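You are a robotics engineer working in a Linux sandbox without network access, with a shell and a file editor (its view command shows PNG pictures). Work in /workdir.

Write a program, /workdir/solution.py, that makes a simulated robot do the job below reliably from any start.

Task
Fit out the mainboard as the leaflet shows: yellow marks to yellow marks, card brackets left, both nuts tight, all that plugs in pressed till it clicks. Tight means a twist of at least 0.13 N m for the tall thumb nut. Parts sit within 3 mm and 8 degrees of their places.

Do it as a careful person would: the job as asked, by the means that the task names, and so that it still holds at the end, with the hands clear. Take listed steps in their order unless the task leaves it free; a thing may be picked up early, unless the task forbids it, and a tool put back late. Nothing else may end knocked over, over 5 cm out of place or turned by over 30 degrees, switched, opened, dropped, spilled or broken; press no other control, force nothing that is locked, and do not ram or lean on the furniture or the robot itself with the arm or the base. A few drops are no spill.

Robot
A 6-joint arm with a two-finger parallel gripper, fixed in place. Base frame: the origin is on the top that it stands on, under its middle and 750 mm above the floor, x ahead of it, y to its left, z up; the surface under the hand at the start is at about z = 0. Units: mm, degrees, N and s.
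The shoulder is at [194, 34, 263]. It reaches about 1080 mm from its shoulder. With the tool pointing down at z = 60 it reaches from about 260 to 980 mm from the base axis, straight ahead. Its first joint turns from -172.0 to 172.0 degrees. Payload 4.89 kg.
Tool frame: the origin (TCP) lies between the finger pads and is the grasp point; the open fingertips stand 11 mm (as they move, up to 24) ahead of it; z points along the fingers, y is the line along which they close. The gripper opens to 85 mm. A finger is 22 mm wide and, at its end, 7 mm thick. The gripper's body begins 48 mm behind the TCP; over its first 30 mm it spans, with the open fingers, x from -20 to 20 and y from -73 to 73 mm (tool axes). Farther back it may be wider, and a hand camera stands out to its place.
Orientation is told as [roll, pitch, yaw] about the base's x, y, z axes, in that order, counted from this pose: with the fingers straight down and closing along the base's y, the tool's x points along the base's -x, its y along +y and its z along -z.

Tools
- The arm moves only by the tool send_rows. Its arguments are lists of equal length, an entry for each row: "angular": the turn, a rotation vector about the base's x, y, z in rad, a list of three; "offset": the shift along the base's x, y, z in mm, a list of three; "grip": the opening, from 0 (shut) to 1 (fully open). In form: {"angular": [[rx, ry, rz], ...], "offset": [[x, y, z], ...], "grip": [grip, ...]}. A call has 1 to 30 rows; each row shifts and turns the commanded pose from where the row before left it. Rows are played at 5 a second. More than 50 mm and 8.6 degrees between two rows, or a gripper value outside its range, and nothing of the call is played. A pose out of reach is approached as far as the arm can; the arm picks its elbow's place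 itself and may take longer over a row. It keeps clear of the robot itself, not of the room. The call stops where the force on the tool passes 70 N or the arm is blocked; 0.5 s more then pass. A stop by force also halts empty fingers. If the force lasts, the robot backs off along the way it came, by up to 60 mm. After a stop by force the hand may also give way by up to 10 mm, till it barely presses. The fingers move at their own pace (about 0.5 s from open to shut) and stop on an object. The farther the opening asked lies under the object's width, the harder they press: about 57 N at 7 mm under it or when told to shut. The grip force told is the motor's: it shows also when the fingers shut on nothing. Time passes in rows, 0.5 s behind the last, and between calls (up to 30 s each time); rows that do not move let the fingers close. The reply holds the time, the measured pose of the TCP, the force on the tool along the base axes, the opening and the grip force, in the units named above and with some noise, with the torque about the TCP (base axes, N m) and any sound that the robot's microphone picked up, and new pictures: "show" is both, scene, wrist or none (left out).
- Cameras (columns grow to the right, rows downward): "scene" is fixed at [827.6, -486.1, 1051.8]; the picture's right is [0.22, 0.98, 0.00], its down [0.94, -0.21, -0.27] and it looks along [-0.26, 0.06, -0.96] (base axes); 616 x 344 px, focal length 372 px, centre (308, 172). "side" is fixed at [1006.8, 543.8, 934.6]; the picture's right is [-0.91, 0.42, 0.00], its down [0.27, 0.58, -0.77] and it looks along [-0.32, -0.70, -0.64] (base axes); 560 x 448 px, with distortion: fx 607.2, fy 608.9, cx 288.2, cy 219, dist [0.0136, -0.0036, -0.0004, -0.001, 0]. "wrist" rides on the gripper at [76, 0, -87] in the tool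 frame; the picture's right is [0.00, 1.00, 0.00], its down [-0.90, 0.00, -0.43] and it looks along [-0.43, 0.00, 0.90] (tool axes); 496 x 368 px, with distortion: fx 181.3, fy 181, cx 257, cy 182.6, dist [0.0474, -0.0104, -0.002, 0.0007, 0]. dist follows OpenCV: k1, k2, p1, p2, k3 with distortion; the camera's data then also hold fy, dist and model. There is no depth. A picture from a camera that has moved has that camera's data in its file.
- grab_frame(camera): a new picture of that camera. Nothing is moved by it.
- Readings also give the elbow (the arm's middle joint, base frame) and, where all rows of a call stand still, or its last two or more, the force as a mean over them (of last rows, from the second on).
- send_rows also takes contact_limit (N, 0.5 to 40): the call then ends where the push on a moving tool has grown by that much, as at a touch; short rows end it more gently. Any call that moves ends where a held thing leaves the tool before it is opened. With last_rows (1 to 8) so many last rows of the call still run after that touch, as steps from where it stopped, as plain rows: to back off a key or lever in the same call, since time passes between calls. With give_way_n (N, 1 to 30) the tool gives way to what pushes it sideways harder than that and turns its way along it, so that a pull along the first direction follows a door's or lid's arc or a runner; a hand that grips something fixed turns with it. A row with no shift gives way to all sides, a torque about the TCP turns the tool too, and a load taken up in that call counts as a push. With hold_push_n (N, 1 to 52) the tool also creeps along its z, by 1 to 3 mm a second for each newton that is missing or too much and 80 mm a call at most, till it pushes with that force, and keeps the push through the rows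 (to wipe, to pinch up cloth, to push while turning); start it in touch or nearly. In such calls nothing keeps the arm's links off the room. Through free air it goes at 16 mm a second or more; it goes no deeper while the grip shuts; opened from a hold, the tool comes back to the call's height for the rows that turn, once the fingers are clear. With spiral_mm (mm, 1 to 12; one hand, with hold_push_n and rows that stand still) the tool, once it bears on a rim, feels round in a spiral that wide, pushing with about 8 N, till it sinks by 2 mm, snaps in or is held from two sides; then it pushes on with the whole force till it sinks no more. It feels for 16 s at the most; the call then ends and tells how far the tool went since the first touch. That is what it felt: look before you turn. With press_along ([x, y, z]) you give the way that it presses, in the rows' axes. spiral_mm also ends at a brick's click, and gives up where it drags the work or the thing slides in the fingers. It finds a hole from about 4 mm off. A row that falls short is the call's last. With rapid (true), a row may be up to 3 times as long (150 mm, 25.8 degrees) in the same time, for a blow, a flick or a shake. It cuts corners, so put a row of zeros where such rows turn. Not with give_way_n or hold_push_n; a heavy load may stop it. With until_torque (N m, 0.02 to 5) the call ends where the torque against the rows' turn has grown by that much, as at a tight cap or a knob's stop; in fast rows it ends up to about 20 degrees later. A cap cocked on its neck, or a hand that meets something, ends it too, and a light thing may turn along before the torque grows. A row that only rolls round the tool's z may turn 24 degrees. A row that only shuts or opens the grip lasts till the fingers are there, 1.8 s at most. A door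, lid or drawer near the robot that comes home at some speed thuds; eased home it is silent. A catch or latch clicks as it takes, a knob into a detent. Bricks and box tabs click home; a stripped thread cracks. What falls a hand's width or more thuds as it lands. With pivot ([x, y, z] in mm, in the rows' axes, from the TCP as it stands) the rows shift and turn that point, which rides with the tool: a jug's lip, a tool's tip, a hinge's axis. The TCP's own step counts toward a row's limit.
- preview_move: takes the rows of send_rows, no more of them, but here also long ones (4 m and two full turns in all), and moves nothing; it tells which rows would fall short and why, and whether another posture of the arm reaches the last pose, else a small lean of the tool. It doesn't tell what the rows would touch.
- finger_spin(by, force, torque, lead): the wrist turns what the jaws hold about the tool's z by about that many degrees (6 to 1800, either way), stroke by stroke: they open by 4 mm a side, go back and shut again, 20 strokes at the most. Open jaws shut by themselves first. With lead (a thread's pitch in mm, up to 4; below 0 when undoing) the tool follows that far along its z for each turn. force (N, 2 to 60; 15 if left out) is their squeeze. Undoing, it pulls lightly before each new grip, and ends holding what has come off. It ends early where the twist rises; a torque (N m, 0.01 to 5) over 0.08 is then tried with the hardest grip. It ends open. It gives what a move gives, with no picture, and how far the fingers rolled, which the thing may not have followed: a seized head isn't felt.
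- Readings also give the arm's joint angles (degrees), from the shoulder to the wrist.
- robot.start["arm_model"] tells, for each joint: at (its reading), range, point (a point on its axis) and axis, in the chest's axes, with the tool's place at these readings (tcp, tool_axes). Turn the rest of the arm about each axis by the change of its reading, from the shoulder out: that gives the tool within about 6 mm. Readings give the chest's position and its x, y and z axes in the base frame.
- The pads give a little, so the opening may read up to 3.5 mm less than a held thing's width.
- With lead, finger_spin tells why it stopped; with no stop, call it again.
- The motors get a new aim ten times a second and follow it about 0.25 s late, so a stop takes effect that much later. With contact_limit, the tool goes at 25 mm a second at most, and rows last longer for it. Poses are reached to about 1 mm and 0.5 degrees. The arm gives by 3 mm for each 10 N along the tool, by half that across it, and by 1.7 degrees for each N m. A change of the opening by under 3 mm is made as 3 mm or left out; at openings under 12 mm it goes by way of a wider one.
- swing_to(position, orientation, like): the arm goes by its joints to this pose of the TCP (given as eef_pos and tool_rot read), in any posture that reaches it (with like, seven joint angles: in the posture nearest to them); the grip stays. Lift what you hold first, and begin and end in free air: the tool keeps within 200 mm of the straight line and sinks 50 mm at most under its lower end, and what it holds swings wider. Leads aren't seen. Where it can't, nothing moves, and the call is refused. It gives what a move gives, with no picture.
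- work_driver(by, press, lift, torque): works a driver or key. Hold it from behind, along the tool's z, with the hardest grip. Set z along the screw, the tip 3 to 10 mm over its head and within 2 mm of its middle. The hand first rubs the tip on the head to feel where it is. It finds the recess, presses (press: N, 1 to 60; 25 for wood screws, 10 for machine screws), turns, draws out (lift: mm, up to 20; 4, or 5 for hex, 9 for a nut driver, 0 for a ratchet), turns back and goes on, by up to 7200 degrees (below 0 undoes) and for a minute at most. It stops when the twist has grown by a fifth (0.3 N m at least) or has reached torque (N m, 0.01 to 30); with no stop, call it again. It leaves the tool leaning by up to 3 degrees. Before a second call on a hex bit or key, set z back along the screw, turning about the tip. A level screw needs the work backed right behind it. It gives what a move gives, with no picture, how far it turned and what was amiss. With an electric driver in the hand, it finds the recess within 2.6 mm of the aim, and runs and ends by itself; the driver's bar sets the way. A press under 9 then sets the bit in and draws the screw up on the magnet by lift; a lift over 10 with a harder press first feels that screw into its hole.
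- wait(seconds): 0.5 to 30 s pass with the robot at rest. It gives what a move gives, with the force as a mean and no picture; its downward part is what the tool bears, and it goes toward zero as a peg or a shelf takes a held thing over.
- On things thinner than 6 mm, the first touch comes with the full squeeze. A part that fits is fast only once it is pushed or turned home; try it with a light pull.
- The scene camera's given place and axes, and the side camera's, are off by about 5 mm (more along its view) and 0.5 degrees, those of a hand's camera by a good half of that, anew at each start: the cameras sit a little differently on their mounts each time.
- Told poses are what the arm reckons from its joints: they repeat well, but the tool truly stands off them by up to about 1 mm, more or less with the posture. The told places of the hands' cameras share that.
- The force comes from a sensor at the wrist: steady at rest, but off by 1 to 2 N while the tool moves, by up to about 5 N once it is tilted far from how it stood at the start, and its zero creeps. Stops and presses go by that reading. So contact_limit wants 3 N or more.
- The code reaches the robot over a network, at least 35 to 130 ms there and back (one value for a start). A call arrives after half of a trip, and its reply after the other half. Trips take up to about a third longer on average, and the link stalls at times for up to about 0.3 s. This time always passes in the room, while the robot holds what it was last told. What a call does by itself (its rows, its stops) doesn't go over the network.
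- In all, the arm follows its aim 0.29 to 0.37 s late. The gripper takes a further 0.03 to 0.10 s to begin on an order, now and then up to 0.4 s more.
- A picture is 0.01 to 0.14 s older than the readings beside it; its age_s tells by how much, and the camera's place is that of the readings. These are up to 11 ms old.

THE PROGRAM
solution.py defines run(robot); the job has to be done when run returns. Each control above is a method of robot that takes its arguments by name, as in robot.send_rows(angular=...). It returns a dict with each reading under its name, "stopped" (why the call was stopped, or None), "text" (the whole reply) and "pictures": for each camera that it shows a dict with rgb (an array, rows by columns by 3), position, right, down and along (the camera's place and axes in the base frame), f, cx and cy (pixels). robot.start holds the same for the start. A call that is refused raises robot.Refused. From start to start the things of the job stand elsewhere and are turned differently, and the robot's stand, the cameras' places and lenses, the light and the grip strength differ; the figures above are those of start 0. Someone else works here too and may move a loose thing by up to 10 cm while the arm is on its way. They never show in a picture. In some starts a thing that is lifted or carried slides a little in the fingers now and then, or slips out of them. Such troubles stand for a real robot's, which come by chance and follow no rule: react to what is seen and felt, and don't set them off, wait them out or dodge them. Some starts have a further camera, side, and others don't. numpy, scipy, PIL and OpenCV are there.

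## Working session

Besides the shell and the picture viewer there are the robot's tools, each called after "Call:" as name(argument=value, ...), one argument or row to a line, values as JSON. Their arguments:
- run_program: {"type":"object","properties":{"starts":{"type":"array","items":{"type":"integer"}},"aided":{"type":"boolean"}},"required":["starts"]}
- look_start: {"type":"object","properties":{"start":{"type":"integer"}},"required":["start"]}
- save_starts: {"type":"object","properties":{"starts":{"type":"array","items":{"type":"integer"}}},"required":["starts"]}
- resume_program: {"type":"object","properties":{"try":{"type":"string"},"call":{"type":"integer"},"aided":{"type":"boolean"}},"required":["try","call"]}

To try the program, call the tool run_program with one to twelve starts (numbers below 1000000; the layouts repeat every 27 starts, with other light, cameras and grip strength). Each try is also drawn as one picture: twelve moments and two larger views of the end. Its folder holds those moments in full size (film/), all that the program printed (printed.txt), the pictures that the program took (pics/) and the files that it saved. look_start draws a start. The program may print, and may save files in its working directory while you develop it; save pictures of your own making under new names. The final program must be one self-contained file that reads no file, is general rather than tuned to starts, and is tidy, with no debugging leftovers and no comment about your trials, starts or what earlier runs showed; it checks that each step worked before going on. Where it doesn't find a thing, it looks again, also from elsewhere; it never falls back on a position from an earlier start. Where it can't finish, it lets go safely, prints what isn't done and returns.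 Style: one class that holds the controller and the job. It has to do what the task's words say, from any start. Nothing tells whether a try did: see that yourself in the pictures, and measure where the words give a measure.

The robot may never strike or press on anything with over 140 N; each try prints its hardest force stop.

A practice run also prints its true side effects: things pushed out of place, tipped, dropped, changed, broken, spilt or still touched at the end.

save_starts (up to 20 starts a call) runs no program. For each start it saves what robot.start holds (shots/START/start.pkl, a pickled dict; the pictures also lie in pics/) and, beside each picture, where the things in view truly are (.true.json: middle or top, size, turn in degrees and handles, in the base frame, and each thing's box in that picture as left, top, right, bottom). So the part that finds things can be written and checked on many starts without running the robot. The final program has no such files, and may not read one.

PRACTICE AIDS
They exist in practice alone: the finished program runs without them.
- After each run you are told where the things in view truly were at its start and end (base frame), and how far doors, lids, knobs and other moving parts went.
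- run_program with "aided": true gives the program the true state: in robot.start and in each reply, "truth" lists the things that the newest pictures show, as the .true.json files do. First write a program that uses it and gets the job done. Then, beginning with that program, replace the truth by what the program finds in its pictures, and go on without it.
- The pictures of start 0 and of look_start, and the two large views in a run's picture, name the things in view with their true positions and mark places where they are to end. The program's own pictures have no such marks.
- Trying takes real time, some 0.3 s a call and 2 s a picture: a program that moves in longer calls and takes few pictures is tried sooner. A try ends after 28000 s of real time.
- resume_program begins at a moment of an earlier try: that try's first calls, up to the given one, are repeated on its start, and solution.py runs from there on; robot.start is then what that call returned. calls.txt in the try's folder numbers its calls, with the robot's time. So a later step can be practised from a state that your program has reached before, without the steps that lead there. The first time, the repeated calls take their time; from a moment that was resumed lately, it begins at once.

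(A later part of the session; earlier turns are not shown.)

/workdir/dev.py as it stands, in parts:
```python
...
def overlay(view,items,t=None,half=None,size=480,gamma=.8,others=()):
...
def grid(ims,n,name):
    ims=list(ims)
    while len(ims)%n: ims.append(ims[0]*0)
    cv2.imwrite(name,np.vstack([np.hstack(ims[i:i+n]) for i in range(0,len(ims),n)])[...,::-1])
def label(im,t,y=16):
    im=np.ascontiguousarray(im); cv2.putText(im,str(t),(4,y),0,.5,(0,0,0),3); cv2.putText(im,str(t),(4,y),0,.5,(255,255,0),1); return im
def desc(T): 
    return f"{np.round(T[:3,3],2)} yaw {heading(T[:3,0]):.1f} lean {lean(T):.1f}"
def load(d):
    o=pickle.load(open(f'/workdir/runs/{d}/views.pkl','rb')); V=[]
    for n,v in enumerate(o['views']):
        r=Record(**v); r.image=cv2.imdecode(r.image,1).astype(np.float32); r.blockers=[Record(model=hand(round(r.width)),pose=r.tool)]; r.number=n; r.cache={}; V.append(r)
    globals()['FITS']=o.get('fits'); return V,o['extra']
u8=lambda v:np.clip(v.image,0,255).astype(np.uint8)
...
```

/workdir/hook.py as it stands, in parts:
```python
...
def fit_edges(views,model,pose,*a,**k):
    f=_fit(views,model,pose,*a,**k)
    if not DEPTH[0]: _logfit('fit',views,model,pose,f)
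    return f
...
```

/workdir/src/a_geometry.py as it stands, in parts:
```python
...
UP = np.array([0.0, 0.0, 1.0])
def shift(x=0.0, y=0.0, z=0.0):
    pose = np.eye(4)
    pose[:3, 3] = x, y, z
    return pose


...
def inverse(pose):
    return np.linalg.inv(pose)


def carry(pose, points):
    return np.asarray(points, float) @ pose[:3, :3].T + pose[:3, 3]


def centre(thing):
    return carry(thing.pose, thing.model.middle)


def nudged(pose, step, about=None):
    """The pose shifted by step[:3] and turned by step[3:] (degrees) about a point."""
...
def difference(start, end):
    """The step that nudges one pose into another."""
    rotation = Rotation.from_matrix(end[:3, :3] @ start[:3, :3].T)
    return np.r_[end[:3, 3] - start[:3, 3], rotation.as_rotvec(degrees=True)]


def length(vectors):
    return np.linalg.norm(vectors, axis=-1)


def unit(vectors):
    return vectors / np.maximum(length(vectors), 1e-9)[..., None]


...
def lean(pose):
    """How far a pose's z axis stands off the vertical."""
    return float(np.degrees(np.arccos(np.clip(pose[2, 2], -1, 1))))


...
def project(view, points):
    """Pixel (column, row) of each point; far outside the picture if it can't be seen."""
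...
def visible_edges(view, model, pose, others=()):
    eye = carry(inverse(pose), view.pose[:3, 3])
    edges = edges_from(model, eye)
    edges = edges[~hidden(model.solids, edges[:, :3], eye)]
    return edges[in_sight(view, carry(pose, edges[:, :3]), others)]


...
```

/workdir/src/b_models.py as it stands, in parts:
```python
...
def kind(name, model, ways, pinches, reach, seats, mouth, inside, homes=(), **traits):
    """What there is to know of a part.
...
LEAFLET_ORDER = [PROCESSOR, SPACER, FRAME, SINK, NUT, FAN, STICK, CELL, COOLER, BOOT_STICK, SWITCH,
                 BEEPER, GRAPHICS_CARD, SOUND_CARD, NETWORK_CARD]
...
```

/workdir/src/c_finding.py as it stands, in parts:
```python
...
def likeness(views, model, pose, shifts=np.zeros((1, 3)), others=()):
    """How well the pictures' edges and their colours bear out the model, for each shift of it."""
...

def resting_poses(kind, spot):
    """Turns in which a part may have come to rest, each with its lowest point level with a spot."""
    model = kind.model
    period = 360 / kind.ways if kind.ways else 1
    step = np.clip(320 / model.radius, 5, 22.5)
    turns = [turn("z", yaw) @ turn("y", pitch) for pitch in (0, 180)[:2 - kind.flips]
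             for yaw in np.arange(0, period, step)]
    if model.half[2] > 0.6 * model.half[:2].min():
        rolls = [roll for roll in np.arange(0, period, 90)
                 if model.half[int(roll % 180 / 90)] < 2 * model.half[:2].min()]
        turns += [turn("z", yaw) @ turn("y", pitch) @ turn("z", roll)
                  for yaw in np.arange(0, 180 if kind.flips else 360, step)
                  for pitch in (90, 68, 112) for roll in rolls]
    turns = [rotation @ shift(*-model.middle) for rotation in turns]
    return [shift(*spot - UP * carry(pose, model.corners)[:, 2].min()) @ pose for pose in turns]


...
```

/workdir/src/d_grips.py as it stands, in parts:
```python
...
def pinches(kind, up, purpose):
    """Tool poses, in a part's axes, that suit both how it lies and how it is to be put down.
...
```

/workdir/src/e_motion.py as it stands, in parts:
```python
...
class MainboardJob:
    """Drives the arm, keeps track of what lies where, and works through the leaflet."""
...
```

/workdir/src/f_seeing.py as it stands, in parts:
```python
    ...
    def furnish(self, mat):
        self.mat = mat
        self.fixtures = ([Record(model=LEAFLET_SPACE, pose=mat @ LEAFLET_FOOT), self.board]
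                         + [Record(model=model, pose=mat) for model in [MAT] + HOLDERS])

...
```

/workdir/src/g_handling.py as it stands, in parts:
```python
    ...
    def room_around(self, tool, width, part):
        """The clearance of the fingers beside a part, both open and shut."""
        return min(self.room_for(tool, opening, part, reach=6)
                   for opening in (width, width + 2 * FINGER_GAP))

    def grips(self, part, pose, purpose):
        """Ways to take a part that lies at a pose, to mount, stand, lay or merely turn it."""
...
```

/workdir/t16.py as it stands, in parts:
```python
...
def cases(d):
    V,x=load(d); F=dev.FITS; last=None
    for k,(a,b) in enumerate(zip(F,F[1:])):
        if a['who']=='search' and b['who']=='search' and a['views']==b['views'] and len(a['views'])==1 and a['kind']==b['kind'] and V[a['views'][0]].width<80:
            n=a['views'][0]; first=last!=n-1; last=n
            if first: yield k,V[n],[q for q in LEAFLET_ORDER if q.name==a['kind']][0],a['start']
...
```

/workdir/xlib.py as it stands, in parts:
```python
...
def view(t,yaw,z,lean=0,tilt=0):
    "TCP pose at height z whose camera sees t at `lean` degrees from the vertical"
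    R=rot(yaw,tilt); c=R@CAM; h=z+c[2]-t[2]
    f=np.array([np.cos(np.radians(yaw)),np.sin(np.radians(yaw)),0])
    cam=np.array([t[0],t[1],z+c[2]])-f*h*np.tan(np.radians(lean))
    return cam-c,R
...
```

View /workdir/v/leaf.png

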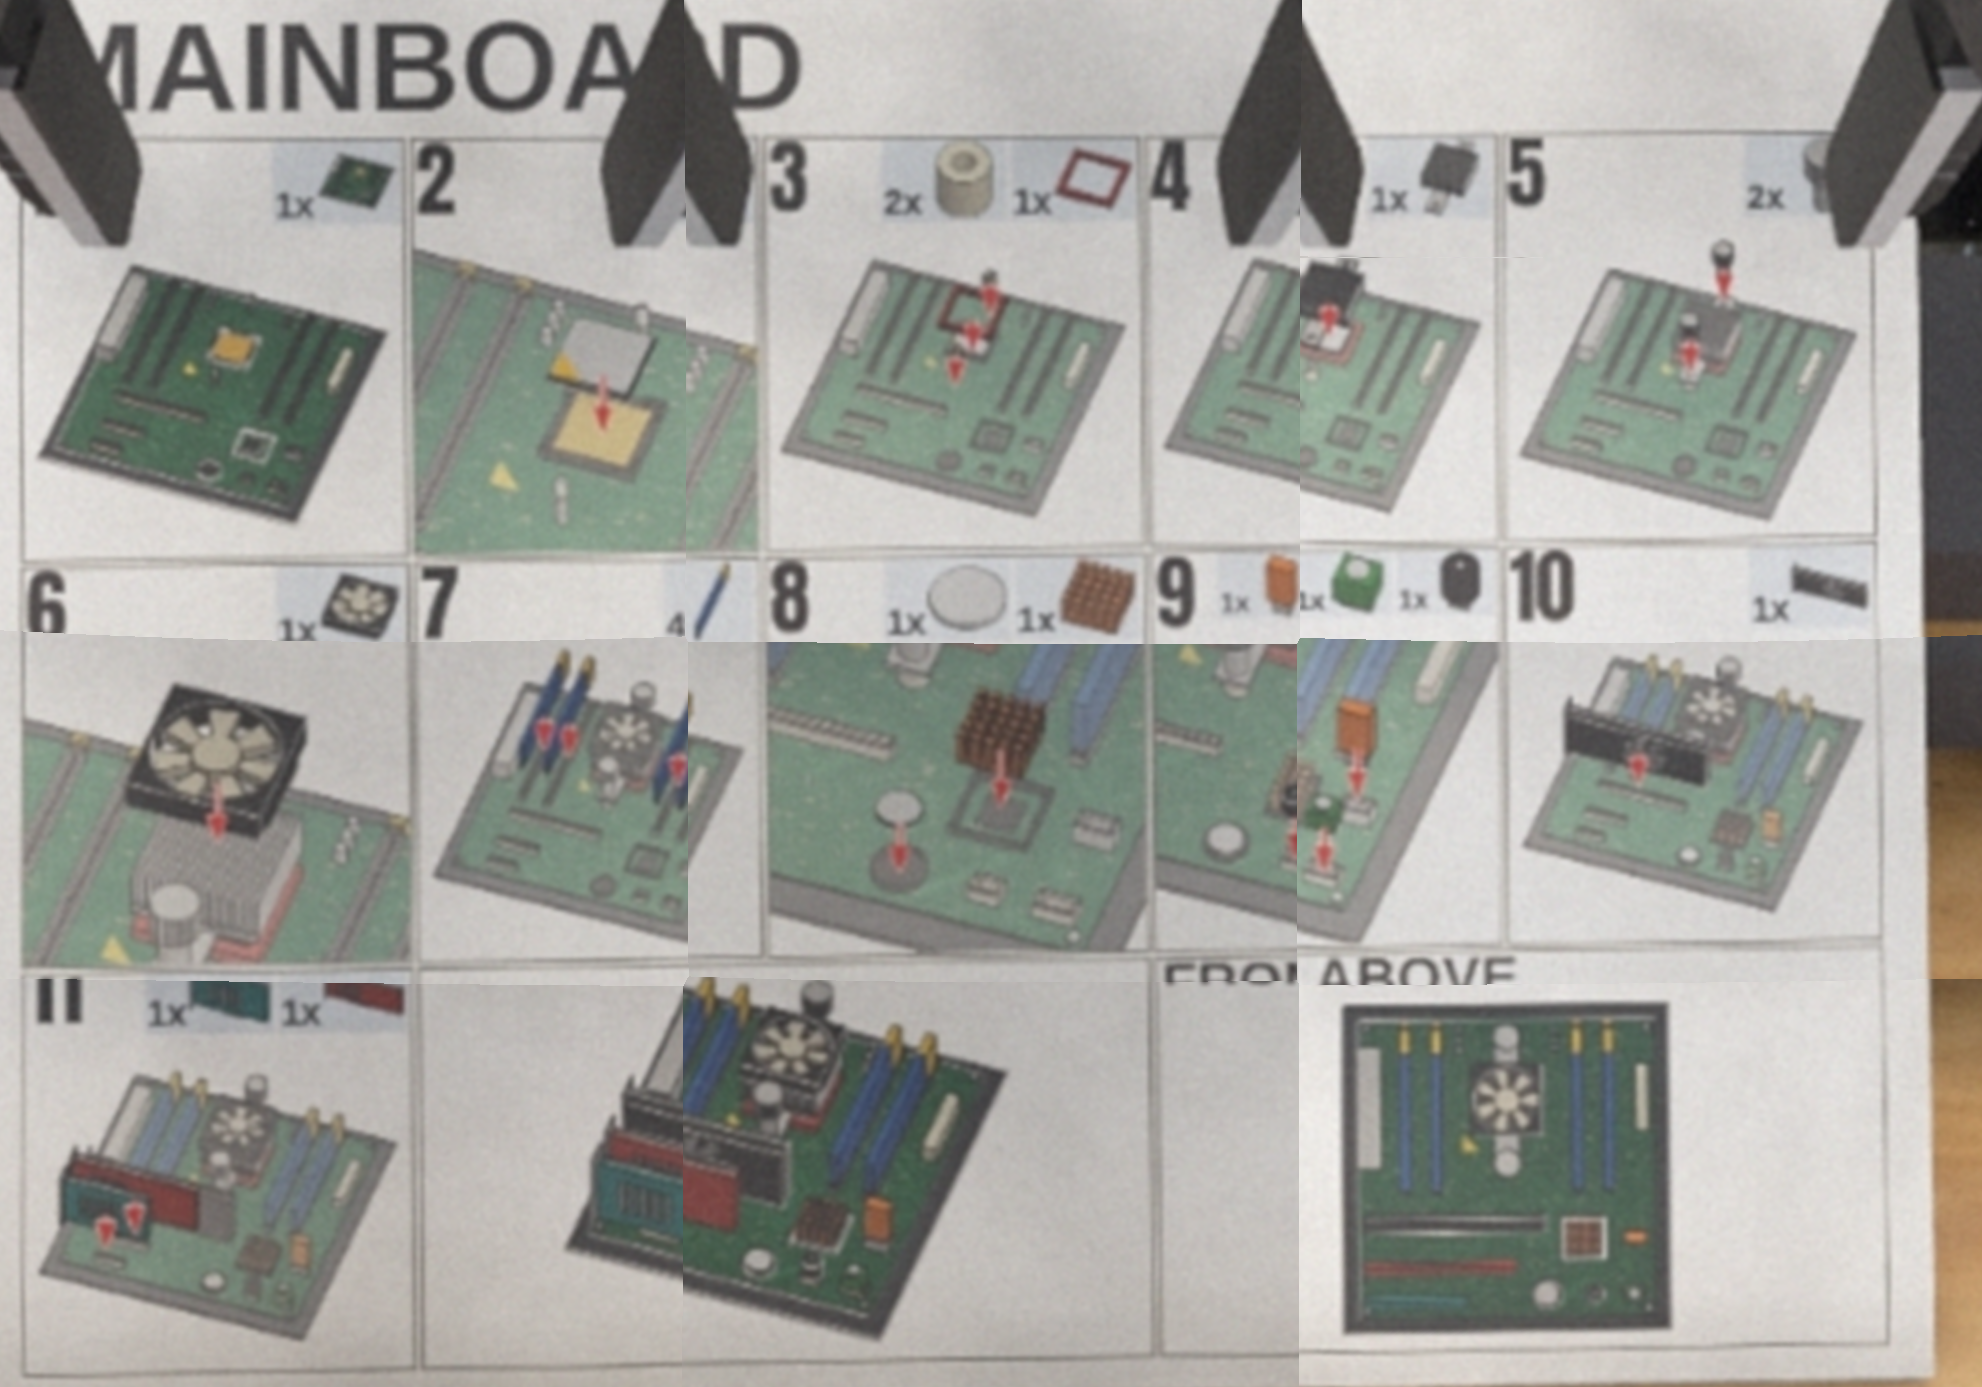

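```bash
cd /workdir; cat t11.py | head -40; python lg.py '013_start17' 'sound' 0 60 | cut -c1-150; python lg.py '013_start1' 'network' 0 60 | cut -c1-150
```

```text
from dev import *
CAL=pickle.load(open('cal.pkl','rb'))
def scene(d):
    V,x=load(d); mount,B,M=CAL[d]; j=MainboardJob(Record(start=x['start'])); j.board.pose=B; j.furnish(M)
    for kind in LEAFLET_ORDER: j.parts += [Record(kind=kind, model=kind.model, pose=None, seat=None) for _ in kind.seats]
    for p,P in zip(j.parts,pickle.load(open(f'tmp/{d}.pkl','rb'))): p.pose=P
    return j
def chain(j,p):
    o=f'  {p.kind.name[:7]} L{lean(p.pose):.0f}'
    for k in range(5):
        t=time.time()
        try: plan=j.plan_for(p)
        except Setback: o+=' NONE'; break
        w='M' if plan.goal.seat is not None else 'H' if plan.goal.slot else f'S{lean(plan.goal.pose):.0f}'
        a,b=p.pose@plan.grip.pose,plan.goal.pose@plan.grip.pose; g=plan.grip
        o+=f' {w}[{180-lean(a):.0f}>{180-lean(b):.0f} r{j.room_around(a,g.width,p):.1f},{j.room_around(b,g.width,p):.1f} a{pad_area(p.model,g.pose,g.width):.0f} {time.time()-t:.0f}s]'
        j.tool=b; p.pose=plan.goal.pose
        if w=='M': p.seat=plan.goal.seat; p.pose=j.board.pose@p.seat; break
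        if w!='H':
            if p.model.half[2]<2.5: p.pose=place(*centre(p),heading(p.pose[:3,0]))
            p.pose=shift(z=j.mat[2,3]-carry(p.pose,p.model.corners)[:,2].min())@p.pose
    return o
if __name__=='__main__':
  for d in [SURVEYS[int(k)] for k in sys.argv[1:]]:
    j=scene(d); print(d); t0=time.time()
    for p in j.parts:
        if p.pose is not None: print(chain(j,p),end=';',flush=True)
    print(round(time.time()-t0))
##### 013_start17
537 ===== sound card
537 > pick sound card at [-314. 43.8 46.5] lean 3 tilt 3 area 506.0
546 < line_up [0.3 -1.5 12.6] [-0.1 -0.1 0.1]
547 touch [0.2 -1.5 12.6] [0 -0.1 0.1] F [-0.2,-1.6,-0.3] w 8.8
553 < line_up [0.4 -1.2 12.4] [-0.2 0 -0.1]
554 touch [0.4 -0.5 12.7] [0.2 0 -0.1] F [-0.1,-4.1,0.3] w 8.8
560 < line_up [0.4 -1.4 12.2] [0 -0.1 -0.1]
561 touch [0.2 -0.7 12.5] [0.1 0.2 -0.1] F [0.1,-3.0,-0.2] w 8.8
562 SETBACK it would not go in
564 touch [-0.3 1.2 13.2] [0.7 0.2 -0.1] F [0.7,-2.4,-0.7] w 8.8
567 > find_again sound card
586 > inspect sound card at [-38.7 -146.9 23.] lean 104
589 < inspect True lean 105 TE [-1.8 -0.6 -7.3] tilt 105 yaw 94.0 (est -86)
589 > inspect beeper at [-19.5 93.2 26.3] lean 110
592 < inspect False
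592 > inspect beeper at [-312.4 13.7 24.5] lean 64
595 < inspect False
595 > pick sound card at [-38.7 -146.8 22.9] lean 105 tilt 36 area 30.5
599 > set_down at [384. -197.9 53.8] lean 90 w 64.0
603 {cl: 3.5} -> TOUCH [662.0,-78.0,72.3] F [0.3,-2.1,-0.9] w 64.0
605 > inspect sound card at [379.6 -160.1 62.5] lean 90 K
608 < inspect False
608 SETBACK it did not stay where it was put
609 > find_again sound card
613 > inspect sound card at [313.1 -144.5 13.4] lean 92
616 < inspect True lean 93 TE [0 1.2 -0.3] tilt 93 yaw 91.0 (est 91)
616 > pick sound card at [312.6 -144.7 14.] lean 93 tilt 41 area 8.75
620 > set_down at [383.9 -122. 71.9] lean 90 w 56.0
624 {cl: 3.5} -> TOUCH [655.3,-84.6,121.2] F [0.3,-2.1,-1.2] w 56.0
626 > inspect sound card at [380. -160. 65.3] lean 90 K
629 < inspect False
629 SETBACK it did not stay where it was put
630 > find_again sound card
634 > inspect sound card at [452.4 -163.4 8.] lean 90
637 < inspect True lean 91 TE [-0.9 0.4 0.3] tilt 90 yaw -90 (est -90)
637 > pick sound card at [452.4 -163.4 7.4] lean 91 tilt 48 area 16.5
641 > set_down at [384. -197.9 53.8] lean 90 w 64.0
645 {cl: 3.5} -> TOUCH [661.2,-81.0,58.7] F [0.1,-2.1,-1.3] w 64.0
647 > inspect sound card at [380. -159.7 64.3] lean 90 K
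650 < inspect True lean 90 TE [-0.1 0.7 -0.3] tilt 90 yaw 87.0 (est -65)
650 SETBACK the sound card could not be fitted: None
##### 013_start1
914 ===== network card
914 > pick network card at [-333.3 -5.2 46.2] lean 3 tilt 3 area 506.0
924 < line_up [0.5 -0.4 9.4] [-0.1 0.2 -0.1]
925 touch [0.7 -1.0 4.9] [-0.1 0.2 -0.1] F [-1.2,0.4,1.2] w 8.8
926 {push: 9.1,sp: 3} [0.8 -0.7 5.1] [-1.7 -0.8 0.2] F [-7.1,-1.9,11.0] w 8.8
933 < line_up [0.6 -0.3 9.6] [0.1 0.2 0.2]
934 touch [0.7 -0.6 4.5] [0.1 0.2 0.1] F [-1.0,0.2,1.3] w 8.8
935 {push: 9.4,sp: 4} [0.7 -1.5 4.1] [0.1 -0.9 0.4] F [-0.7,5.8,10.8] w 8.8
940 < line_up [0.6 -0.6 9.7] [0. 0.1 -0.1]
941 touch [0.4 -0.9 4.4] [0. 0.1 -0.1] F [-1.0,0.6,1.1] w 8.8
942 {push: 9.0,sp: 4} [0.4 -1.0 5.] [-2.1 -0.5 0.1] F [-1.6,-11.7,7.3] w 8.8
944 SETBACK it would not go in
945 > set_down at [-329.2 -5. 8.] lean 0 w 8.8
948 < line_up [0 0.2 11.5] [0.1 0.1 -0.]
949 touch [-0.3 0 11.4] [-0.1 0.3 -0.] F [-1.1,0.6,0.9] w 8.8
955 < line_up [0.3 0.4 11.3] [0 0 -0.1]
956 touch [0.2 0.3 11.3] [0 0 -0.1] F [-1.5,0.5,0.3] w 8.8
962 < line_up [0.2 0.2 11.5] [0. -0.4 -0.]
963 touch [0 0.1 11.5] [0. -0.3 -0.] F [-0.6,0.9,0.8] w 8.8
964 SETBACK it would not go in
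965 > set_down at [-329.2 -5. 8.] lean 0 w 8.8
968 < line_up [0 -0.2 11.4] [-0.2 0.2 -0.]
969 touch [-0.2 -0.3 11.4] [-0.2 0.3 -0.] F [-1.6,1.2,1.1] w 8.8
975 < line_up [0.1 0 11.3] [0.3 -0.1 -0.1]
976 touch [0.2 -0.1 11.3] [0.2 -0.1 -0.1] F [-1.5,0.7,0.3] w 8.8
982 < line_up [0.1 0.8 11.1] [0.1 0.1 0.2]
983 touch [0 0.6 11.1] [0.2 0 0.2] F [-1.2,0,1.1] w 8.8
984 SETBACK it would not go in
986 touch [0.2 0.2 11.3] [0.2 0 0.2] F [-1.5,0.8,1.0] w 8.8
989 > find_again network card
995 > inspect network card at [-329.5 -55. 12.2] lean 91
998 < inspect True lean 90 TE [-0.5 -0.1 0.8] tilt 91 yaw 98.0 (est 98)
998 > pick network card at [-329.4 -55. 12.5] lean 90 tilt 50 area 18.75
1002 > set_down at [384. -198. 46.8] lean 90 w 56.0
1006 {cl: 3.5} -> TOUCH [712.9,0.8,33.0] F [-1.8,1.2,1.5] w 56.0
1008 > inspect network card at [379.9 -160.3 42.9] lean 90 K
1011 < inspect True lean 90 TE [0.4 -0.7 -0.] tilt 90 yaw 153.0 (est -118)
1011 SETBACK the network card could not be fitted: None
```

```bash
cd /workdir; grep -h "finger_spin\|===== thumb\|contact_limit': 4\|SETBACK" runs/013_start1/log.txt | awk '/===== thumb/{n++} n>=1 && n<=2' | head -24 | cut -c1-260; for s in 10 16 17; do grep -h "finger_spin" runs/013_start$s/log.txt | sed 's/{.by.*lead.: 0.8}//; s/F \[.*w / w /; s/.mean force[^]]*\],//' | cut -c1-200; done
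```

```text
[241 559s] ===== thumb nut
[245 568s] SETBACK it is not where it was
[250 578s] SETBACK it is not where it was
[255 588s] SETBACK it is not where it was
[260 598s] SETBACK it is not where it was
[260 598s] SETBACK the thumb nut could not be fitted: it is not where it was
[261 599s] ===== thumb nut
[283 649s]     {'contact_limit': 4} -> stopped in row 2: the force on the tool changed by as much as was asked; the commanded pose now lies on the row's line, as far along as the tool got REL [-0.47  0.42 15.39] [-0.2 -0.4 -0. ] F [-0.3, -0.4, 1.0] T [-0.03, -
[290 657s]     {'contact_limit': 4} -> stopped in row 5: the force on the tool changed by as much as was asked; the commanded pose now lies on the row's line, as far along as the tool got REL [-0.38 -1.02  5.01] [-0.5 -0.  -0. ] F [-1.1, 0.7, 0.6] T [-0.06, -0
[291 700s]    finger_spin {'by': 1800, 'force': 15, 'torque': 0.2, 'lead': 0.8} -> the grip shut on nothing REL [3.18 2.13 0.3 ] [-1.1  0.3 -0.2] F [-0.6, 0.1, 0.2] T [-0.02, -0.1, -0.01] w 0.0 {'mean force': [-0.51, 0.08, 0.36], 'fingers rolled': 540.0, 'stro
[292 702s]    finger_spin {'by': 1800, 'force': 15, 'torque': 0.2, 'lead': 0.8} -> the jaws are shut, and hold nothing REL [3.18 2.13 0.3 ] [-1.1  0.3 -0.2] F [-0.5, 0.1, 0.5] T [-0.01, -0.08, -0.02] w 0.0 {'mean force': [-0.49, 0.11, 0.37], 'fingers rolled': 
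[293 704s]    finger_spin {'by': 1800, 'force': 15, 'torque': 0.2, 'lead': 0.8} -> the jaws are shut, and hold nothing REL [3.18 2.13 0.3 ] [-1.1  0.3 -0.2] F [-0.5, 0.2, 0.3] T [-0.02, -0.09, -0.01] w 0.0 {'mean force': [-0.5, 0.11, 0.35], 'fingers rolled': 0
[293 704s] SETBACK it did not get tight
[322 769s]     {'contact_limit': 4} -> None REL [ 0.35  0.11 -4.13] [-0.1 -0.1 -0. ] F [-0.4, 0.7, 0.5] T [-0.11, -0.13, 0.01] w 20.8 {"joints allow a turn about the tool's z of": [190.0, -150.0]}
[323 790s]    finger_spin {'by': 1800, 'force': 15, 'torque': 0.2, 'lead': 0.8} -> the grip shut on nothing REL [-0.17  3.72 -7.87] [ 2.3 -1.   9.5] F [-0.7, 0.0, 0.8] T [-0.02, -0.14, 0.0] w 0.0 {'mean force': [-0.63, 0.2, 0.83], 'fingers rolled': 170.0, 'str
[324 792s]    finger_spin {'by': 1800, 'force': 15, 'torque': 0.2, 'lead': 0.8} -> the jaws are shut, and hold nothing REL [-0.17  3.72 -7.87] [ 2.3 -1.   9.5] F [-0.6, 0.1, 0.9] T [-0.03, -0.13, 0.0] w 0.0 {'mean force': [-0.63, 0.19, 0.8], 'fingers rolled': 
[325 794s]    finger_spin {'by': 1800, 'force': 15, 'torque': 0.2, 'lead': 0.8} -> the jaws are shut, and hold nothing REL [-0.17  3.72 -7.87] [ 2.3 -1.   9.5] F [-0.7, 0.4, 0.7] T [-0.08, -0.15, 0.01] w 0.0 {'mean force': [-0.62, 0.21, 0.82], 'fingers rolled'
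[325 794s] SETBACK it did not get tight
[325 794s] SETBACK the thumb nut could not be fitted: it did not get tight
[334 814s]     {'contact_limit': 4} -> stopped in row 5: the force on the tool changed by as much as was asked; the commanded pose now lies on the row's line, as far along as the tool got REL [ 0.14 -0.55  5.71] [-0.4  0.  -0. ] F [-0.5, -0.2, 1.0] T [-0.07, -
[346 843s]     {'contact_limit': 4} -> stopped in row 5: the force on the tool changed by as much as was asked; the commanded pose now lies on the row's line, as far along as the tool got REL [ 0.43 -0.5   5.01] [-0.1  0.   0.2] F [-0.7, 0.1, -0.3] T [-0.09, -
[352 856s]     {'contact_limit': 4} -> stopped in row 5: the force on the tool changed by as much as was asked; the commanded pose now lies on the row's line, as far along as the tool got REL [ 0.56 -0.43  4.82] [ 0.2 -0.3 -0.2] F [-0.5, 0.1, 0.3] T [-0.03, -0
[368 890s]     {'contact_limit': 4} -> stopped in row 3: the force on the tool changed by as much as was asked; the commanded pose now lies on the row's line, as far along as the tool got REL [-0.55 -0.24  8.34] [0.1 0.  0.1] F [-1.7, -0.7, 0.8] T [-0.1, -0.1,
[374 904s]     {'contact_limit': 4} -> stopped in row 4: the force on the tool changed by as much as was asked; the commanded pose now lies on the row's line, as far along as the tool got REL [-0.68 -0.42  8.4 ] [ 0.1  0.  -0. ] F [-1.6, 0.5, 0.8] T [-0.14, -0
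[127 367s]    finger_spin  -> None REL [-1.61  0.51  2.79] [  0.3   0.4 120.3]  w 31.7 { 'fingers rolled': 1140.0, 'strokes': 7}
[128 426s]    finger_spin  -> None REL [-1.39  0.88  0.8 ] [  0.8  -0.5 120.1]  w 31.7 { 'fingers rolled': 900.0, 'strokes': 6}
[129 449s]    finger_spin  -> the twist at the wrist rose to the torque asked for REL [-0.67  0.15  0.49] [   0.2    1.  -128.4]  w 31.2 { 'fingers rolled': 105.0, 'strokes': 3}
[153 561s]    finger_spin  -> None REL [-0.39  0.1   1.  ] [ -0.2   0.2 -70. ]  w 31.7 { 'fingers rolled': 970.0, 'strokes': 6}
[154 621s]    finger_spin  -> None REL [ 1.49 -0.4  -2.49] [  0.3  -0.2 -70.3]  w 31.7 { 'fingers rolled': 900.0, 'strokes': 6}
[155 655s]    finger_spin  -> the twist at the wrist rose to the torque asked for REL [ 0.19  1.31 -3.18] [ 0.6 -0.7 39.4]  w 31.2 { 'fingers rolled': 305.0, 'strokes': 4}
[134 395s]    finger_spin  -> None REL [-0.32  1.14  2.56] [  0.8  -0.  170.2]  w 32.0 { 'fingers rolled': 1090.0, 'strokes': 7}
[135 473s]    finger_spin  -> the twist at the wrist rose to the torque asked for REL [-0.08  0.91  0.86] [  -0.3    0.  -129.8]  w 32.0 { 'fingers rolled': 1025.0, 'strokes': 8}
[161 584s]    finger_spin  -> None REL [0.45 0.61 0.89] [  0.9  -0.6 -59.9]  w 31.6 { 'fingers rolled': 960.0, 'strokes': 6}
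[162 645s]    finger_spin  -> None REL [ 0.05  0.38 -0.21] [ -0.1  -0.7 -60.1]  w 31.6 { 'fingers rolled': 900.0, 'strokes': 6}
[163 679s]    finger_spin  -> the twist at the wrist rose to the torque asked for REL [ 0.72  1.04 -1.42] [-0.2 -0.3 42.9]  w 31.6 { 'fingers rolled': 306.0, 'strokes': 4}
[145 425s]    finger_spin  -> None REL [-1.25  0.71  1.62] [  0.5   0.4 160.3]  w 31.6 { 'fingers rolled': 1100.0, 'strokes': 7}
[146 484s]    finger_spin  -> None REL [-1.43  1.91 -0.96] [  0.6  -1.2 160.8]  w 31.6 { 'fingers rolled': 900.0, 'strokes': 6}
[147 508s]    finger_spin  -> the twist at the wrist rose to the torque asked for REL [-1.35  0.49 -1.48] [   0.2    0.6 -130.1]  w 31.6 { 'fingers rolled': 126.0, 'strokes': 3}
[171 626s]    finger_spin  -> None REL [-0.65  1.07  1.91] [  0.5  -0.8 160.1]  w 32.0 { 'fingers rolled': 1100.0, 'strokes': 7}
[172 686s]    finger_spin  -> None REL [-0.28  0.79  0.21] [ -0.3   0.2 160.4]  w 32.0 { 'fingers rolled': 900.0, 'strokes': 6}
[173 710s]    finger_spin  -> the twist at the wrist rose to the torque asked for REL [-0.47  0.5  -0.19] [   0.    -0.5 -132.9]  w 31.6 { 'fingers rolled': 126.0, 'strokes': 3}
```

```bash
cd /workdir; cat > off.py <<'E'
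from dev import *
import os
START=load('009_start0')[1]['start']
def state(d,call=None):
    fs=sorted(glob.glob(f'/workdir/runs/{d}/states/*.pkl'),key=lambda f:int(os.path.basename(f)[:-4]))
    f=fs[-1] if call is None else [f for f in fs if int(os.path.basename(f)[:-4])>=call][0]
    s=pickle.load(open(f,'rb')); K={k.name:k for k in LEAFLET_ORDER}; j=MainboardJob(Record(start=START))
    j.parts=[Record(kind=K[p['name']],model=K[p['name']].model,**{k:v for k,v in p.items() if k!='name'}) for p in s.pop('_parts')]; j.board.pose=s.pop('_board'); s.pop('_held')
    j.__dict__.update(s); j.furnish(j.mat); j.tool=j.aim; return j
def part(j,name): return [p for p in j.parts if name in p.kind.name and p.seat is None][0]
E
cat > t18.py <<'E'
from off import *
for d,c,n in (('013_start10',433,'boot'),('013_start1',870,'beeper')):
    j=state(d,c); p=part(j,n); print(n,desc(inverse(j.board.pose)@p.pose),carry(inverse(j.board.pose),centre(p)).round(1))
    for pur in ('stand','lay','turn'):
        R=[]
        for g in pinches(p.kind,p.pose[2,:3],pur):
            R.append(j.room_around(p.pose@g.pose,g.width,p))
        print(pur,len(R),np.round(sorted(R)[-3:],1),len(list(j.grips(p,p.pose,pur))))
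E
OMP_NUM_THREADS=1 python t18.py
```

```text
boot [116.81 -64.    16.37] yaw 3.4 lean 125.4 [134.4 -60.5   3.6]
stand 0 [] 0
lay 0 [] 0
turn 74 [-1. -1. -1.] 68
beeper [  70.29 -100.19   11.17] yaw 155.0 lean 102.9 [ 73.7 -90.7   8.9]
stand 14 [-2.8 -2.2 -2.2] 0
lay 0 [] 0
turn 218 [-1.4 -1.2 -1.2] 0
```

```bash
cd /workdir; cat > t19.py <<'E'
from dev import *
ims=[]
for d,ns in (('013_start10',(104,106,107)),('013_start17',(105,107,108))):
    V,x=load(d)
    for n in ns:
        v=V[n]; ims.append(label(overlay(v,[],carry(v.mat,(-208,-115,15)),110 if n!=ns[0] else 30,size=420),f'{d} {n}'))
grid(ims,3,'v/a.png')
E
OMP_NUM_THREADS=1 python t19.py && echo ok; python -c "import mujoco" 2>&1 | tail -1
```

```text
ok
```

View /workdir/v/a.png

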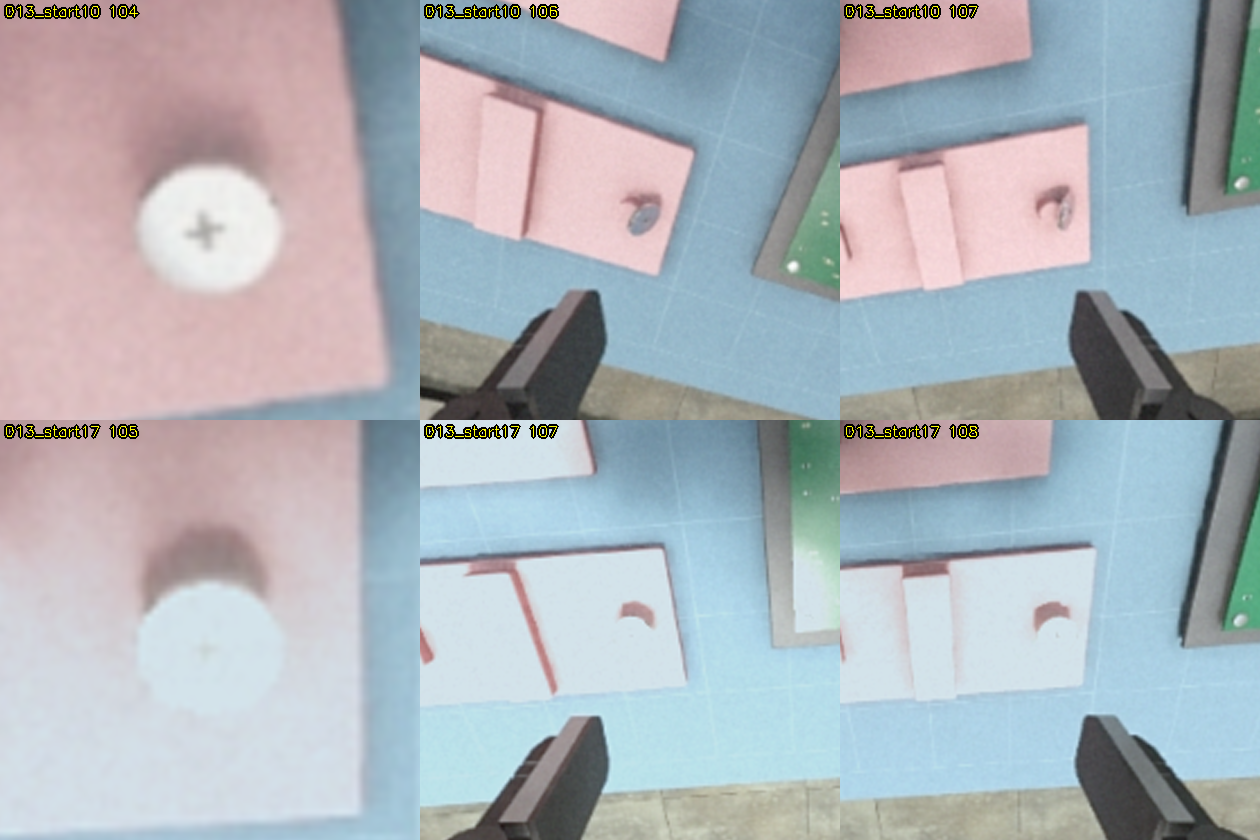

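```bash
cd /workdir; python - <<'E'
import re
s=open('src/c_finding.py').read()
new='''def fit_in_hand(view, model, pose, pivot, slack, others=()):
    """Where a held part is: as it was gripped, unless the picture shows that it slid or swung.

    It slides downward between the pads and swings about the pivot; slack tells how far it may also
    have crept in other directions.
    """
    axes = view.tool[:3, :3]
    closing = axes[:, 1]
    down = unit(closing * closing[2] - UP)
    drops, drifts = (grid.ravel() for grid in np.meshgrid(
        np.arange(-4, 14.1, 0.5), np.arange(-6, 7) * slack / 2))
    shifts = np.outer(drops, down) + np.outer(drifts, np.cross(closing, down))
    costs = 0.003 * drops + 0.01 * (np.maximum(-drops, 0) + np.abs(drifts)) / slack
    trials = []
    for angle in range(-18, 19, 2):
        swung = nudged(pose, np.r_[0, 0, 0, angle * closing], pivot)
        scores = likeness([view], model, swung, shifts, others)[0] - costs
        cost = costs[scores.argmax()] + 0.003 * abs(angle) / np.sqrt(slack)
        trials.append((scores.max() + costs[scores.argmax()] - cost, 2.2 * cost + 0.1,
                       shift(*shifts[scores.argmax()]) @ swung))
    doubt = np.kron(np.eye(2), axes) * [slack, 0.3, slack, 0.3, 2 * slack, 0.5]
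    fits = []
    for _, cost, start in [(0, 0, pose)] + sorted(trials, key=lambda trial: -trial[0])[:3]:
        fit = fit_edges([view], model, start, doubt, (2, 1.5), others)
        fit.rank = fit.score + likeness([view], model, fit.pose, others=others)[0][0] - cost
        fits.append(fit)
    return max(fits, key=lambda fit: fit.rank)


def resting_poses('''
s=s.replace('def resting_poses(',new,1)
open('src/c_finding.py','w').write(s)
E
cat > t20.py <<'E'
from t16 import *
import collections
R=collections.defaultdict(list); t0=time.time()
for d in sys.argv[1:]:
    print(d)
    for k,v,K,P in cases(d):
        tilt=180-lean(v.tool); slack=.3 if tilt<30 else 1.0; piv=carry(v.tool,14*UP); c=shift(*K.model.middle); Ti=inverse(v.tool)
        f=fit_in_hand(v,K.model,P,piv,slack); e=difference(Ti@P@c,Ti@f.pose@c)
        if length(e[:3])>.9 or abs(e[4])>1.5: print(f'  {k} {K.name[:8]} t{tilt:.0f} {f.score:.2f} {e[[0,2,4]].round(1)}')
        if tilt<8:
            for s,r in ((4,0),(3,7)):
                Q=shift(z=s)@nudged(f.pose,np.r_[0,0,0,r*v.tool[:3,1]],piv)
                g=fit_in_hand(v,K.model,Q,piv,slack); e=difference(Ti@f.pose@c,Ti@g.pose@c); R[K.name,s,r].append(e[[0,2,4]])
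for k in sorted(R): a=np.abs(R[k]); print(k,len(a),'ok',int((a<(1,1.5,2)).all(1).sum()),'max',a.max(0).round(1))
print(time.time()-t0)
E
(OMP_NUM_THREADS=1 python t20.py 013_start1 013_start10 > tmp/a.txt &  OMP_NUM_THREADS=1 python t20.py 013_start16 013_start17 > tmp/b.txt; wait); cat tmp/a.txt tmp/b.txt
```

```text
013_start1
  72 spacer t0 0.65 [ 0.1  1.5 -0. ]
  142 thumb nu t48 0.81 [-1.7  3.8  6.2]
  160 thumb nu t48 0.81 [-3.   5.2  6.6]
  207 memory s t51 0.82 [1.2 0.1 0.4]
  419 boot sti t0 0.78 [-0.5 -0.1  2.5]
  489 network  t45 0.76 [-2.5  0.9 -0.2]
013_start10
  83 heat sin t0 0.69 [-0.5  4.6 -0.2]
  95 thumb nu t48 0.73 [1.2 0.8 0.6]
  305 power sw t45 0.64 [ 1.   0.9 -1. ]
  318 power sw t0 0.42 [-0.1  4.   0.1]
  328 beeper t45 0.73 [-4.   3.6 -2.5]
('beeper', 3, 7) 1 ok 1 max [0.2 0.1 1. ]
('beeper', 4, 0) 1 ok 1 max [0.  0.5 0.1]
('boot stick', 3, 7) 2 ok 1 max [ 2.   0.6 11.1]
('boot stick', 4, 0) 2 ok 2 max [0.  0.  0.3]
('chipset cooler', 3, 7) 3 ok 3 max [0.5 0.5 0.8]
('chipset cooler', 4, 0) 3 ok 3 max [0.1 0.1 0.1]
('fan', 3, 7) 4 ok 4 max [0.3 0.5 0.6]
('fan', 4, 0) 4 ok 4 max [0.1 0.2 0.2]
('graphics card', 3, 7) 2 ok 2 max [0.5 1.1 0.5]
('graphics card', 4, 0) 2 ok 0 max [0.2 4.  0.2]
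('heat sink', 3, 7) 2 ok 1 max [0.2 1.5 4.7]
('heat sink', 4, 0) 2 ok 2 max [0.1 0.3 0.1]
('memory stick', 3, 7) 8 ok 0 max [ 1.6 10.9  7.2]
('memory stick', 4, 0) 8 ok 0 max [0.4 4.5 1.8]
('network card', 3, 7) 5 ok 0 max [1.6 2.7 7.2]
('network card', 4, 0) 5 ok 1 max [0.1 4.  0.2]
('power switch', 3, 7) 2 ok 0 max [ 3.3  3.9 23. ]
('power switch', 4, 0) 2 ok 1 max [0.3 0.6 4. ]
('processor', 3, 7) 2 ok 2 max [0.4 0.5 0.8]
('processor', 4, 0) 2 ok 2 max [0.2 0.1 0.4]
('socket frame', 3, 7) 2 ok 2 max [0.3 0.3 0.4]
('socket frame', 4, 0) 2 ok 2 max [0.1 0.1 0.1]
('sound card', 3, 7) 2 ok 0 max [1.4 4.2 6.8]
('sound card', 4, 0) 2 ok 0 max [0.4 4.  0.3]
('spacer', 3, 7) 5 ok 1 max [0.7 0.9 2.9]
('spacer', 4, 0) 5 ok 5 max [0.1 0.4 0.1]
('thumb nut', 3, 7) 4 ok 4 max [0.6 0.5 0.9]
('thumb nut', 4, 0) 4 ok 4 max [0.1 0.1 0.1]
21.965226888656616
013_start16
  39 processo t25 0.66 [ 0.5  0.3 -0.2]
  75 thumb nu t45 0.85 [-1.9  3.5  5.5]
  85 thumb nu t45 0.69 [ 1.6  1.3 -0.6]
  182 boot sti t48 0.66 [-7.5  7.3 -2.2]
  209 boot sti t45 0.69 [ 1.3  0.8 -0.3]
  213 power sw t1 0.64 [-0.4  2.6 -1.9]
  241 beeper t42 0.76 [-6.2  7.7  3. ]
  253 beeper t51 0.61 [ 1.3  0.8 -0.8]
013_start17
  55 spacer t36 0.83 [ 1.2  0.8 -0.1]
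  77 thumb nu t48 0.86 [-0.6  4.   8.2]
  234 power sw t48 0.63 [ 0.9  0.4 -0.4]
  269 beeper t45 0.56 [-1.1 -0.6  0.3]
  459 sound ca t54 0.51 [1.  0.2 1.6]
  466 sound ca t45 0.63 [-1.4 -1.  -0.7]
  473 sound ca t42 0.56 [ 1.6  0.6 -1.3]
('beeper', 3, 7) 3 ok 0 max [1.3 2.5 9.1]
('beeper', 4, 0) 3 ok 2 max [0.1 1.  2. ]
('boot stick', 3, 7) 3 ok 0 max [ 2.2  0.4 10.9]
('boot stick', 4, 0) 3 ok 2 max [0.3 3.9 0.3]
('chipset cooler', 3, 7) 2 ok 2 max [0.5 0.6 0.7]
('chipset cooler', 4, 0) 2 ok 2 max [0.1 0.1 0.1]
('coin cell', 3, 7) 4 ok 0 max [1.1 3.2 7.2]
('coin cell', 4, 0) 4 ok 4 max [0.1 0.4 2. ]
('fan', 3, 7) 2 ok 2 max [0.3 0.3 0.3]
('fan', 4, 0) 2 ok 2 max [0.1 0.1 0.2]
('graphics card', 3, 7) 2 ok 2 max [0.8 0.9 1.4]
('graphics card', 4, 0) 2 ok 0 max [0.2 3.9 0.2]
('heat sink', 3, 7) 2 ok 2 max [0.2 0.4 0.9]
('heat sink', 4, 0) 2 ok 2 max [0.1 0.4 0.4]
('memory stick', 3, 7) 8 ok 0 max [2.  6.4 7.1]
('memory stick', 4, 0) 8 ok 0 max [0.3 4.  0.3]
('network card', 3, 7) 2 ok 1 max [1.3 2.7 7. ]
('network card', 4, 0) 2 ok 1 max [0.4 3.9 0.2]
('power switch', 3, 7) 4 ok 2 max [1.  3.1 7. ]
('power switch', 4, 0) 4 ok 3 max [0.2 4.  2. ]
('socket frame', 3, 7) 1 ok 1 max [0.2 0.3 0.4]
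('socket frame', 4, 0) 1 ok 1 max [0.  0.1 0. ]
('sound card', 3, 7) 2 ok 0 max [0.4 3.1 0.7]
('sound card', 4, 0) 2 ok 0 max [0.1 4.  0.1]
('spacer', 3, 7) 2 ok 1 max [0.6 0.5 2.9]
('spacer', 4, 0) 2 ok 2 max [0.1 0.1 0. ]
('thumb nut', 3, 7) 4 ok 4 max [0.5 0.5 0.9]
('thumb nut', 4, 0) 4 ok 4 max [0.2 0.1 0.2]
20.239088773727417
```

```bash
cd /workdir; cat > t21.py <<'E'
from t16 import *
ims=[]
want={'013_start1':(174,183,453,465),'013_start17':(104,110,400,477)}
for d,ks in want.items():
    for k,v,K,P in cases(d):
        if k in ks:
            im=u8(v); e=visible_edges(v,K.model,P); s=2.2
            im=cv2.resize(im[40:360,190:325],None,fx=s,fy=s,interpolation=cv2.INTER_CUBIC); im=(255*(im/255)**.7).astype(np.uint8)
            for q in (project(v,carry(P,e[:,:3]))-(190,40)+.5)*s-.5: cv2.circle(im,(int(q[0]*8),int(q[1]*8)),6,(255,0,255),-1,cv2.LINE_AA,3)
            ims.append(label(im,f'{d[4:]} {k}'))
grid(ims,4,'v/a.png')
E
OMP_NUM_THREADS=1 python t21.py && echo ok; python lg.py '013_start1' 'memory' 0 22 | cut -c1-130
```

```text
ok
##### 013_start1
338 ===== memory stick
338 > pick memory stick at [242.8 50.7 25.7] lean 0 tilt 0 area 341.0
345 < line_up [0 -0.3 8.8] [-0.1 0. 0.2]
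346 touch [0.4 -0.5 5.0] [-0.1 0. 0.2] F [-0.7,0.1,-0.3] w 6.8
347 {push: 9.4,sp: 3} -> SANK [0.1 -0.5 5.0] [-0.2 -0.7 0.1] F [0.3,0.2,0.1] w 6.8
351 < line_up [0.5 -0.3 8.7] [0.2 -0.2 -0.2]
352 touch [0.5 -0.4 4.8] [0.2 -0.3 -0.2] F [-0.5,0.1,0.3] w 6.8
353 {push: 10,sp: 4} -> SANK [0.4 -0.4 4.3] [-0.1 -0.6 -0.5] F [-0.2,1.1,0.8] w 6.8
354 {push: 31.0} [0.7 -0.5 -1.1] [0. -0.5 -0.2] F [-7.4,6.0,30.4] w 6.8 HEARD: 'snap'
358 < sits True cl True TE [-0.3 -0.8 -0.2] tilt 0 yaw -92.0 (est -92)
358 ===== memory stick
358 > pick memory stick at [280.9 50.6 25.7] lean 0 tilt 0 area 341.0
367 < line_up [-0.7 -0.1 9.2] [0.1 0. 0.1]
368 touch [-0.5 -0.2 8.3] [0.1 0. 0.1] F [-1.7,-0.7,0.8] w 6.8
369 {push: 9.4,sp: 3} -> SANK [-0.7 -0.7 7.8] [0 -1.1 0.5] F [0.2,0.2,1.3] w 6.8
373 < line_up [0.1 -0.1 9.6] [0.2 0. -0.1]
374 touch [-0.6 -0.4 8.4] [0.1 0. -0.] F [-1.6,0.5,0.8] w 6.8
375 {push: 9.5,sp: 4} -> SANK [-0.5 -0.3 7.8] [-0.2 -0.8 0.4] F [0.5,1.1,1.1] w 6.8
381 < line_up [-0.4 -0.4 8.9] [-0.3 0 0.]
382 touch [-0.5 -0.4 8.5] [-0.2 0.1 0.] F [-2.1,0.8,0.3] w 6.8
383 {push: 9.4,sp: 4} -> SANK [-0.4 -0.5 7.7] [0. -0.8 0.4] F [-0.1,1.4,1.6] w 6.8
384 SETBACK it would not go in
385 > set_down at [243. 45. 8.] lean 0 w 6.8
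387 < line_up [0.1 -0.3 10.7] [-0.2 -0.2 0.1]
388 touch [0.6 -0.4 10.3] [-0.2 -0.4 0.1] F [-0.6,0.7,1.2] w 6.8
389 {push: 9.3,sp: 3} [0.8 -0.9 6.0] [0.5 -3.4 -0.9] F [0.4,6.5,7.2] w 6.8
391 touch [0.2 -2.0 6.1] [0.4 -3.4 -0.7] F [-0.9,1.0,0.5] w 6.8
392 {push: 9.3,sp: 3} [3.1 -2.8 5.7] [0.1 -3.6 -1.5] F [2.7,3.1,7.7] w 7.2
397 < line_up [-0.3 0.1 10.3] [-0.1 -0.4 0.1]
398 touch [-0.1 0 9.5] [-0.1 -0.4 0.1] F [-0.9,0.6,0.4] w 6.8
399 {push: 9.3,sp: 4} [-0.7 0 8.7] [-0.3 -0.1 2.] F [0,-1.4,7.6] w 6.8
404 < line_up [0 0.3 10.9] [-0.2 0. 0.3]
466 ===== memory stick
466 > pick memory stick at [319. 50.5 25.6] lean 0 tilt 0 area 341.0
467 > inspect memory stick at [319. 50.5 25.6] lean 0
470 < inspect True lean 3 TE [-0.4 -0.2 0.3] tilt 4 yaw 86.0 (est 86)
470 SETBACK it is not where it was
471 > pick memory stick at [320.8 41.4 25.9] lean 3 tilt 3 area 341.0
479 < line_up [0.4 -0.4 8.6] [-0.2 0.2 -0.2]
480 touch [0 -0.8 6.6] [-0.3 0.2 -0.2] F [-1.4,-0.9,0.1] w 6.8
481 {push: 9.9,sp: 3} -> SANK [0 -0.5 4.9] [-0.2 -0.6 0.1] F [-0.2,-0.2,0.7] w 6.8
482 touch [0 -0.5 4.9] [-0.2 -0.6 0.2] F [-0.9,-0.1,0.8] w 6.8
483 {push: 9.9,sp: 3} -> SANK [0 -0.6 4.6] [-0.2 -1.2 -0.1] F [0.3,-0.4,0.5] w 6.8
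488 < line_up [0.1 -0.6 8.6] [0 0.1 0.3]
489 touch [0.2 -0.8 5.4] [-0.1 0.1 0.3] F [-0.7,0.2,0.1] w 6.8
490 {push: 9.3,sp: 4} -> SANK [0.1 -0.8 4.9] [-0.3 -0.7 0.4] F [-0.2,0.7,1.7] w 6.8
493 < line_up [0.3 -0.1 8.9] [-0.2 0. -0.]
494 touch [0.4 -0.8 5.1] [-0.2 0. -0.] F [-1.1,-0.4,0.2] w 6.8
495 {push: 9.8,sp: 4} -> SANK [0.3 -0.6 5.1] [-1. -0.5 -0.] F [-0.5,-0.9,0.8] w 6.8
496 SETBACK it would not go in
497 > set_down at [243. 45. 8.] lean 0 w 6.8
502 < line_up [0.4 -0.2 10.4] [0.1 -0.2 -0.]
503 touch [0 -0.5 7.0] [0.1 -0.1 -0.] F [-0.6,-0.1,1.4] w 6.8
504 {push: 9.5,sp: 3} [-0.4 -3.6 6.5] [-0.1 -0.4 -0.8] F [1.4,0.6,8.3] w 6.8
552 ===== memory stick
552 > pick memory stick at [357. 50.6 25.5] lean 0 tilt 0 area 341.0
553 > inspect memory stick at [357. 50.6 25.5] lean 0
556 < inspect True lean 2 TE [2.9 -1.1 0.3] tilt 0 yaw 86.0 (est 86)
556 SETBACK it is not where it was
557 > pick memory stick at [357.7 41.6 25.9] lean 2 tilt 2 area 341.0
565 < line_up [0.2 -0.4 8.7] [0.1 0.4 0.]
566 touch [0.6 -0.7 6.] [0.1 0.3 0.] F [-0.5,-0.5,0.7] w 6.8
567 {push: 9.5,sp: 3} -> SANK [0.5 -0.7 5.3] [-0.2 -0.6 0.3] F [0.1,0.1,1.6] w 6.8
570 < line_up [0.7 -0.2 9.0] [-0.2 0. -0.2]
571 touch [0.4 -0.8 5.4] [-0.2 0. -0.2] F [-1.1,-0.4,0.4] w 6.8
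572 {push: 9.3,sp: 4} -> SANK [0.5 -0.8 5.5] [-0.3 -0.7 -0.] F [0,0,0.5] w 6.8
578 < line_up [0.7 0 9.4] [0.2 0.1 0.]
579 touch [0.5 -0.9 5.7] [0.1 0.1 0.] F [-0.9,-0.5,1.0] w 6.8
580 {push: 9.1,sp: 4} -> SANK [0.5 -1.0 5.3] [-0.2 -0.9 0.] F [1.0,0,0.9] w 6.8
581 SETBACK it would not go in
582 > set_down at [243. 45. 8.] lean 0 w 6.8
587 < line_up [0.5 -0.3 11.3] [0 0.1 0.]
588 touch [0.4 0.1 7.7] [0 0.2 0.] F [-0.7,-0.1,1.6] w 6.8
589 {push: 9.3,sp: 3} [1.7 -3.2 6.7] [-0.2 -0.1 0.6] F [-1.8,0.5,8.1] w 6.8
596 < line_up [-0.1 0.3 11.0] [-0.1 0.1 -0.1]
597 touch [-0.5 0.3 6.6] [-0.1 0.5 -0.1] F [-1.2,0.1,0.6] w 6.8
```

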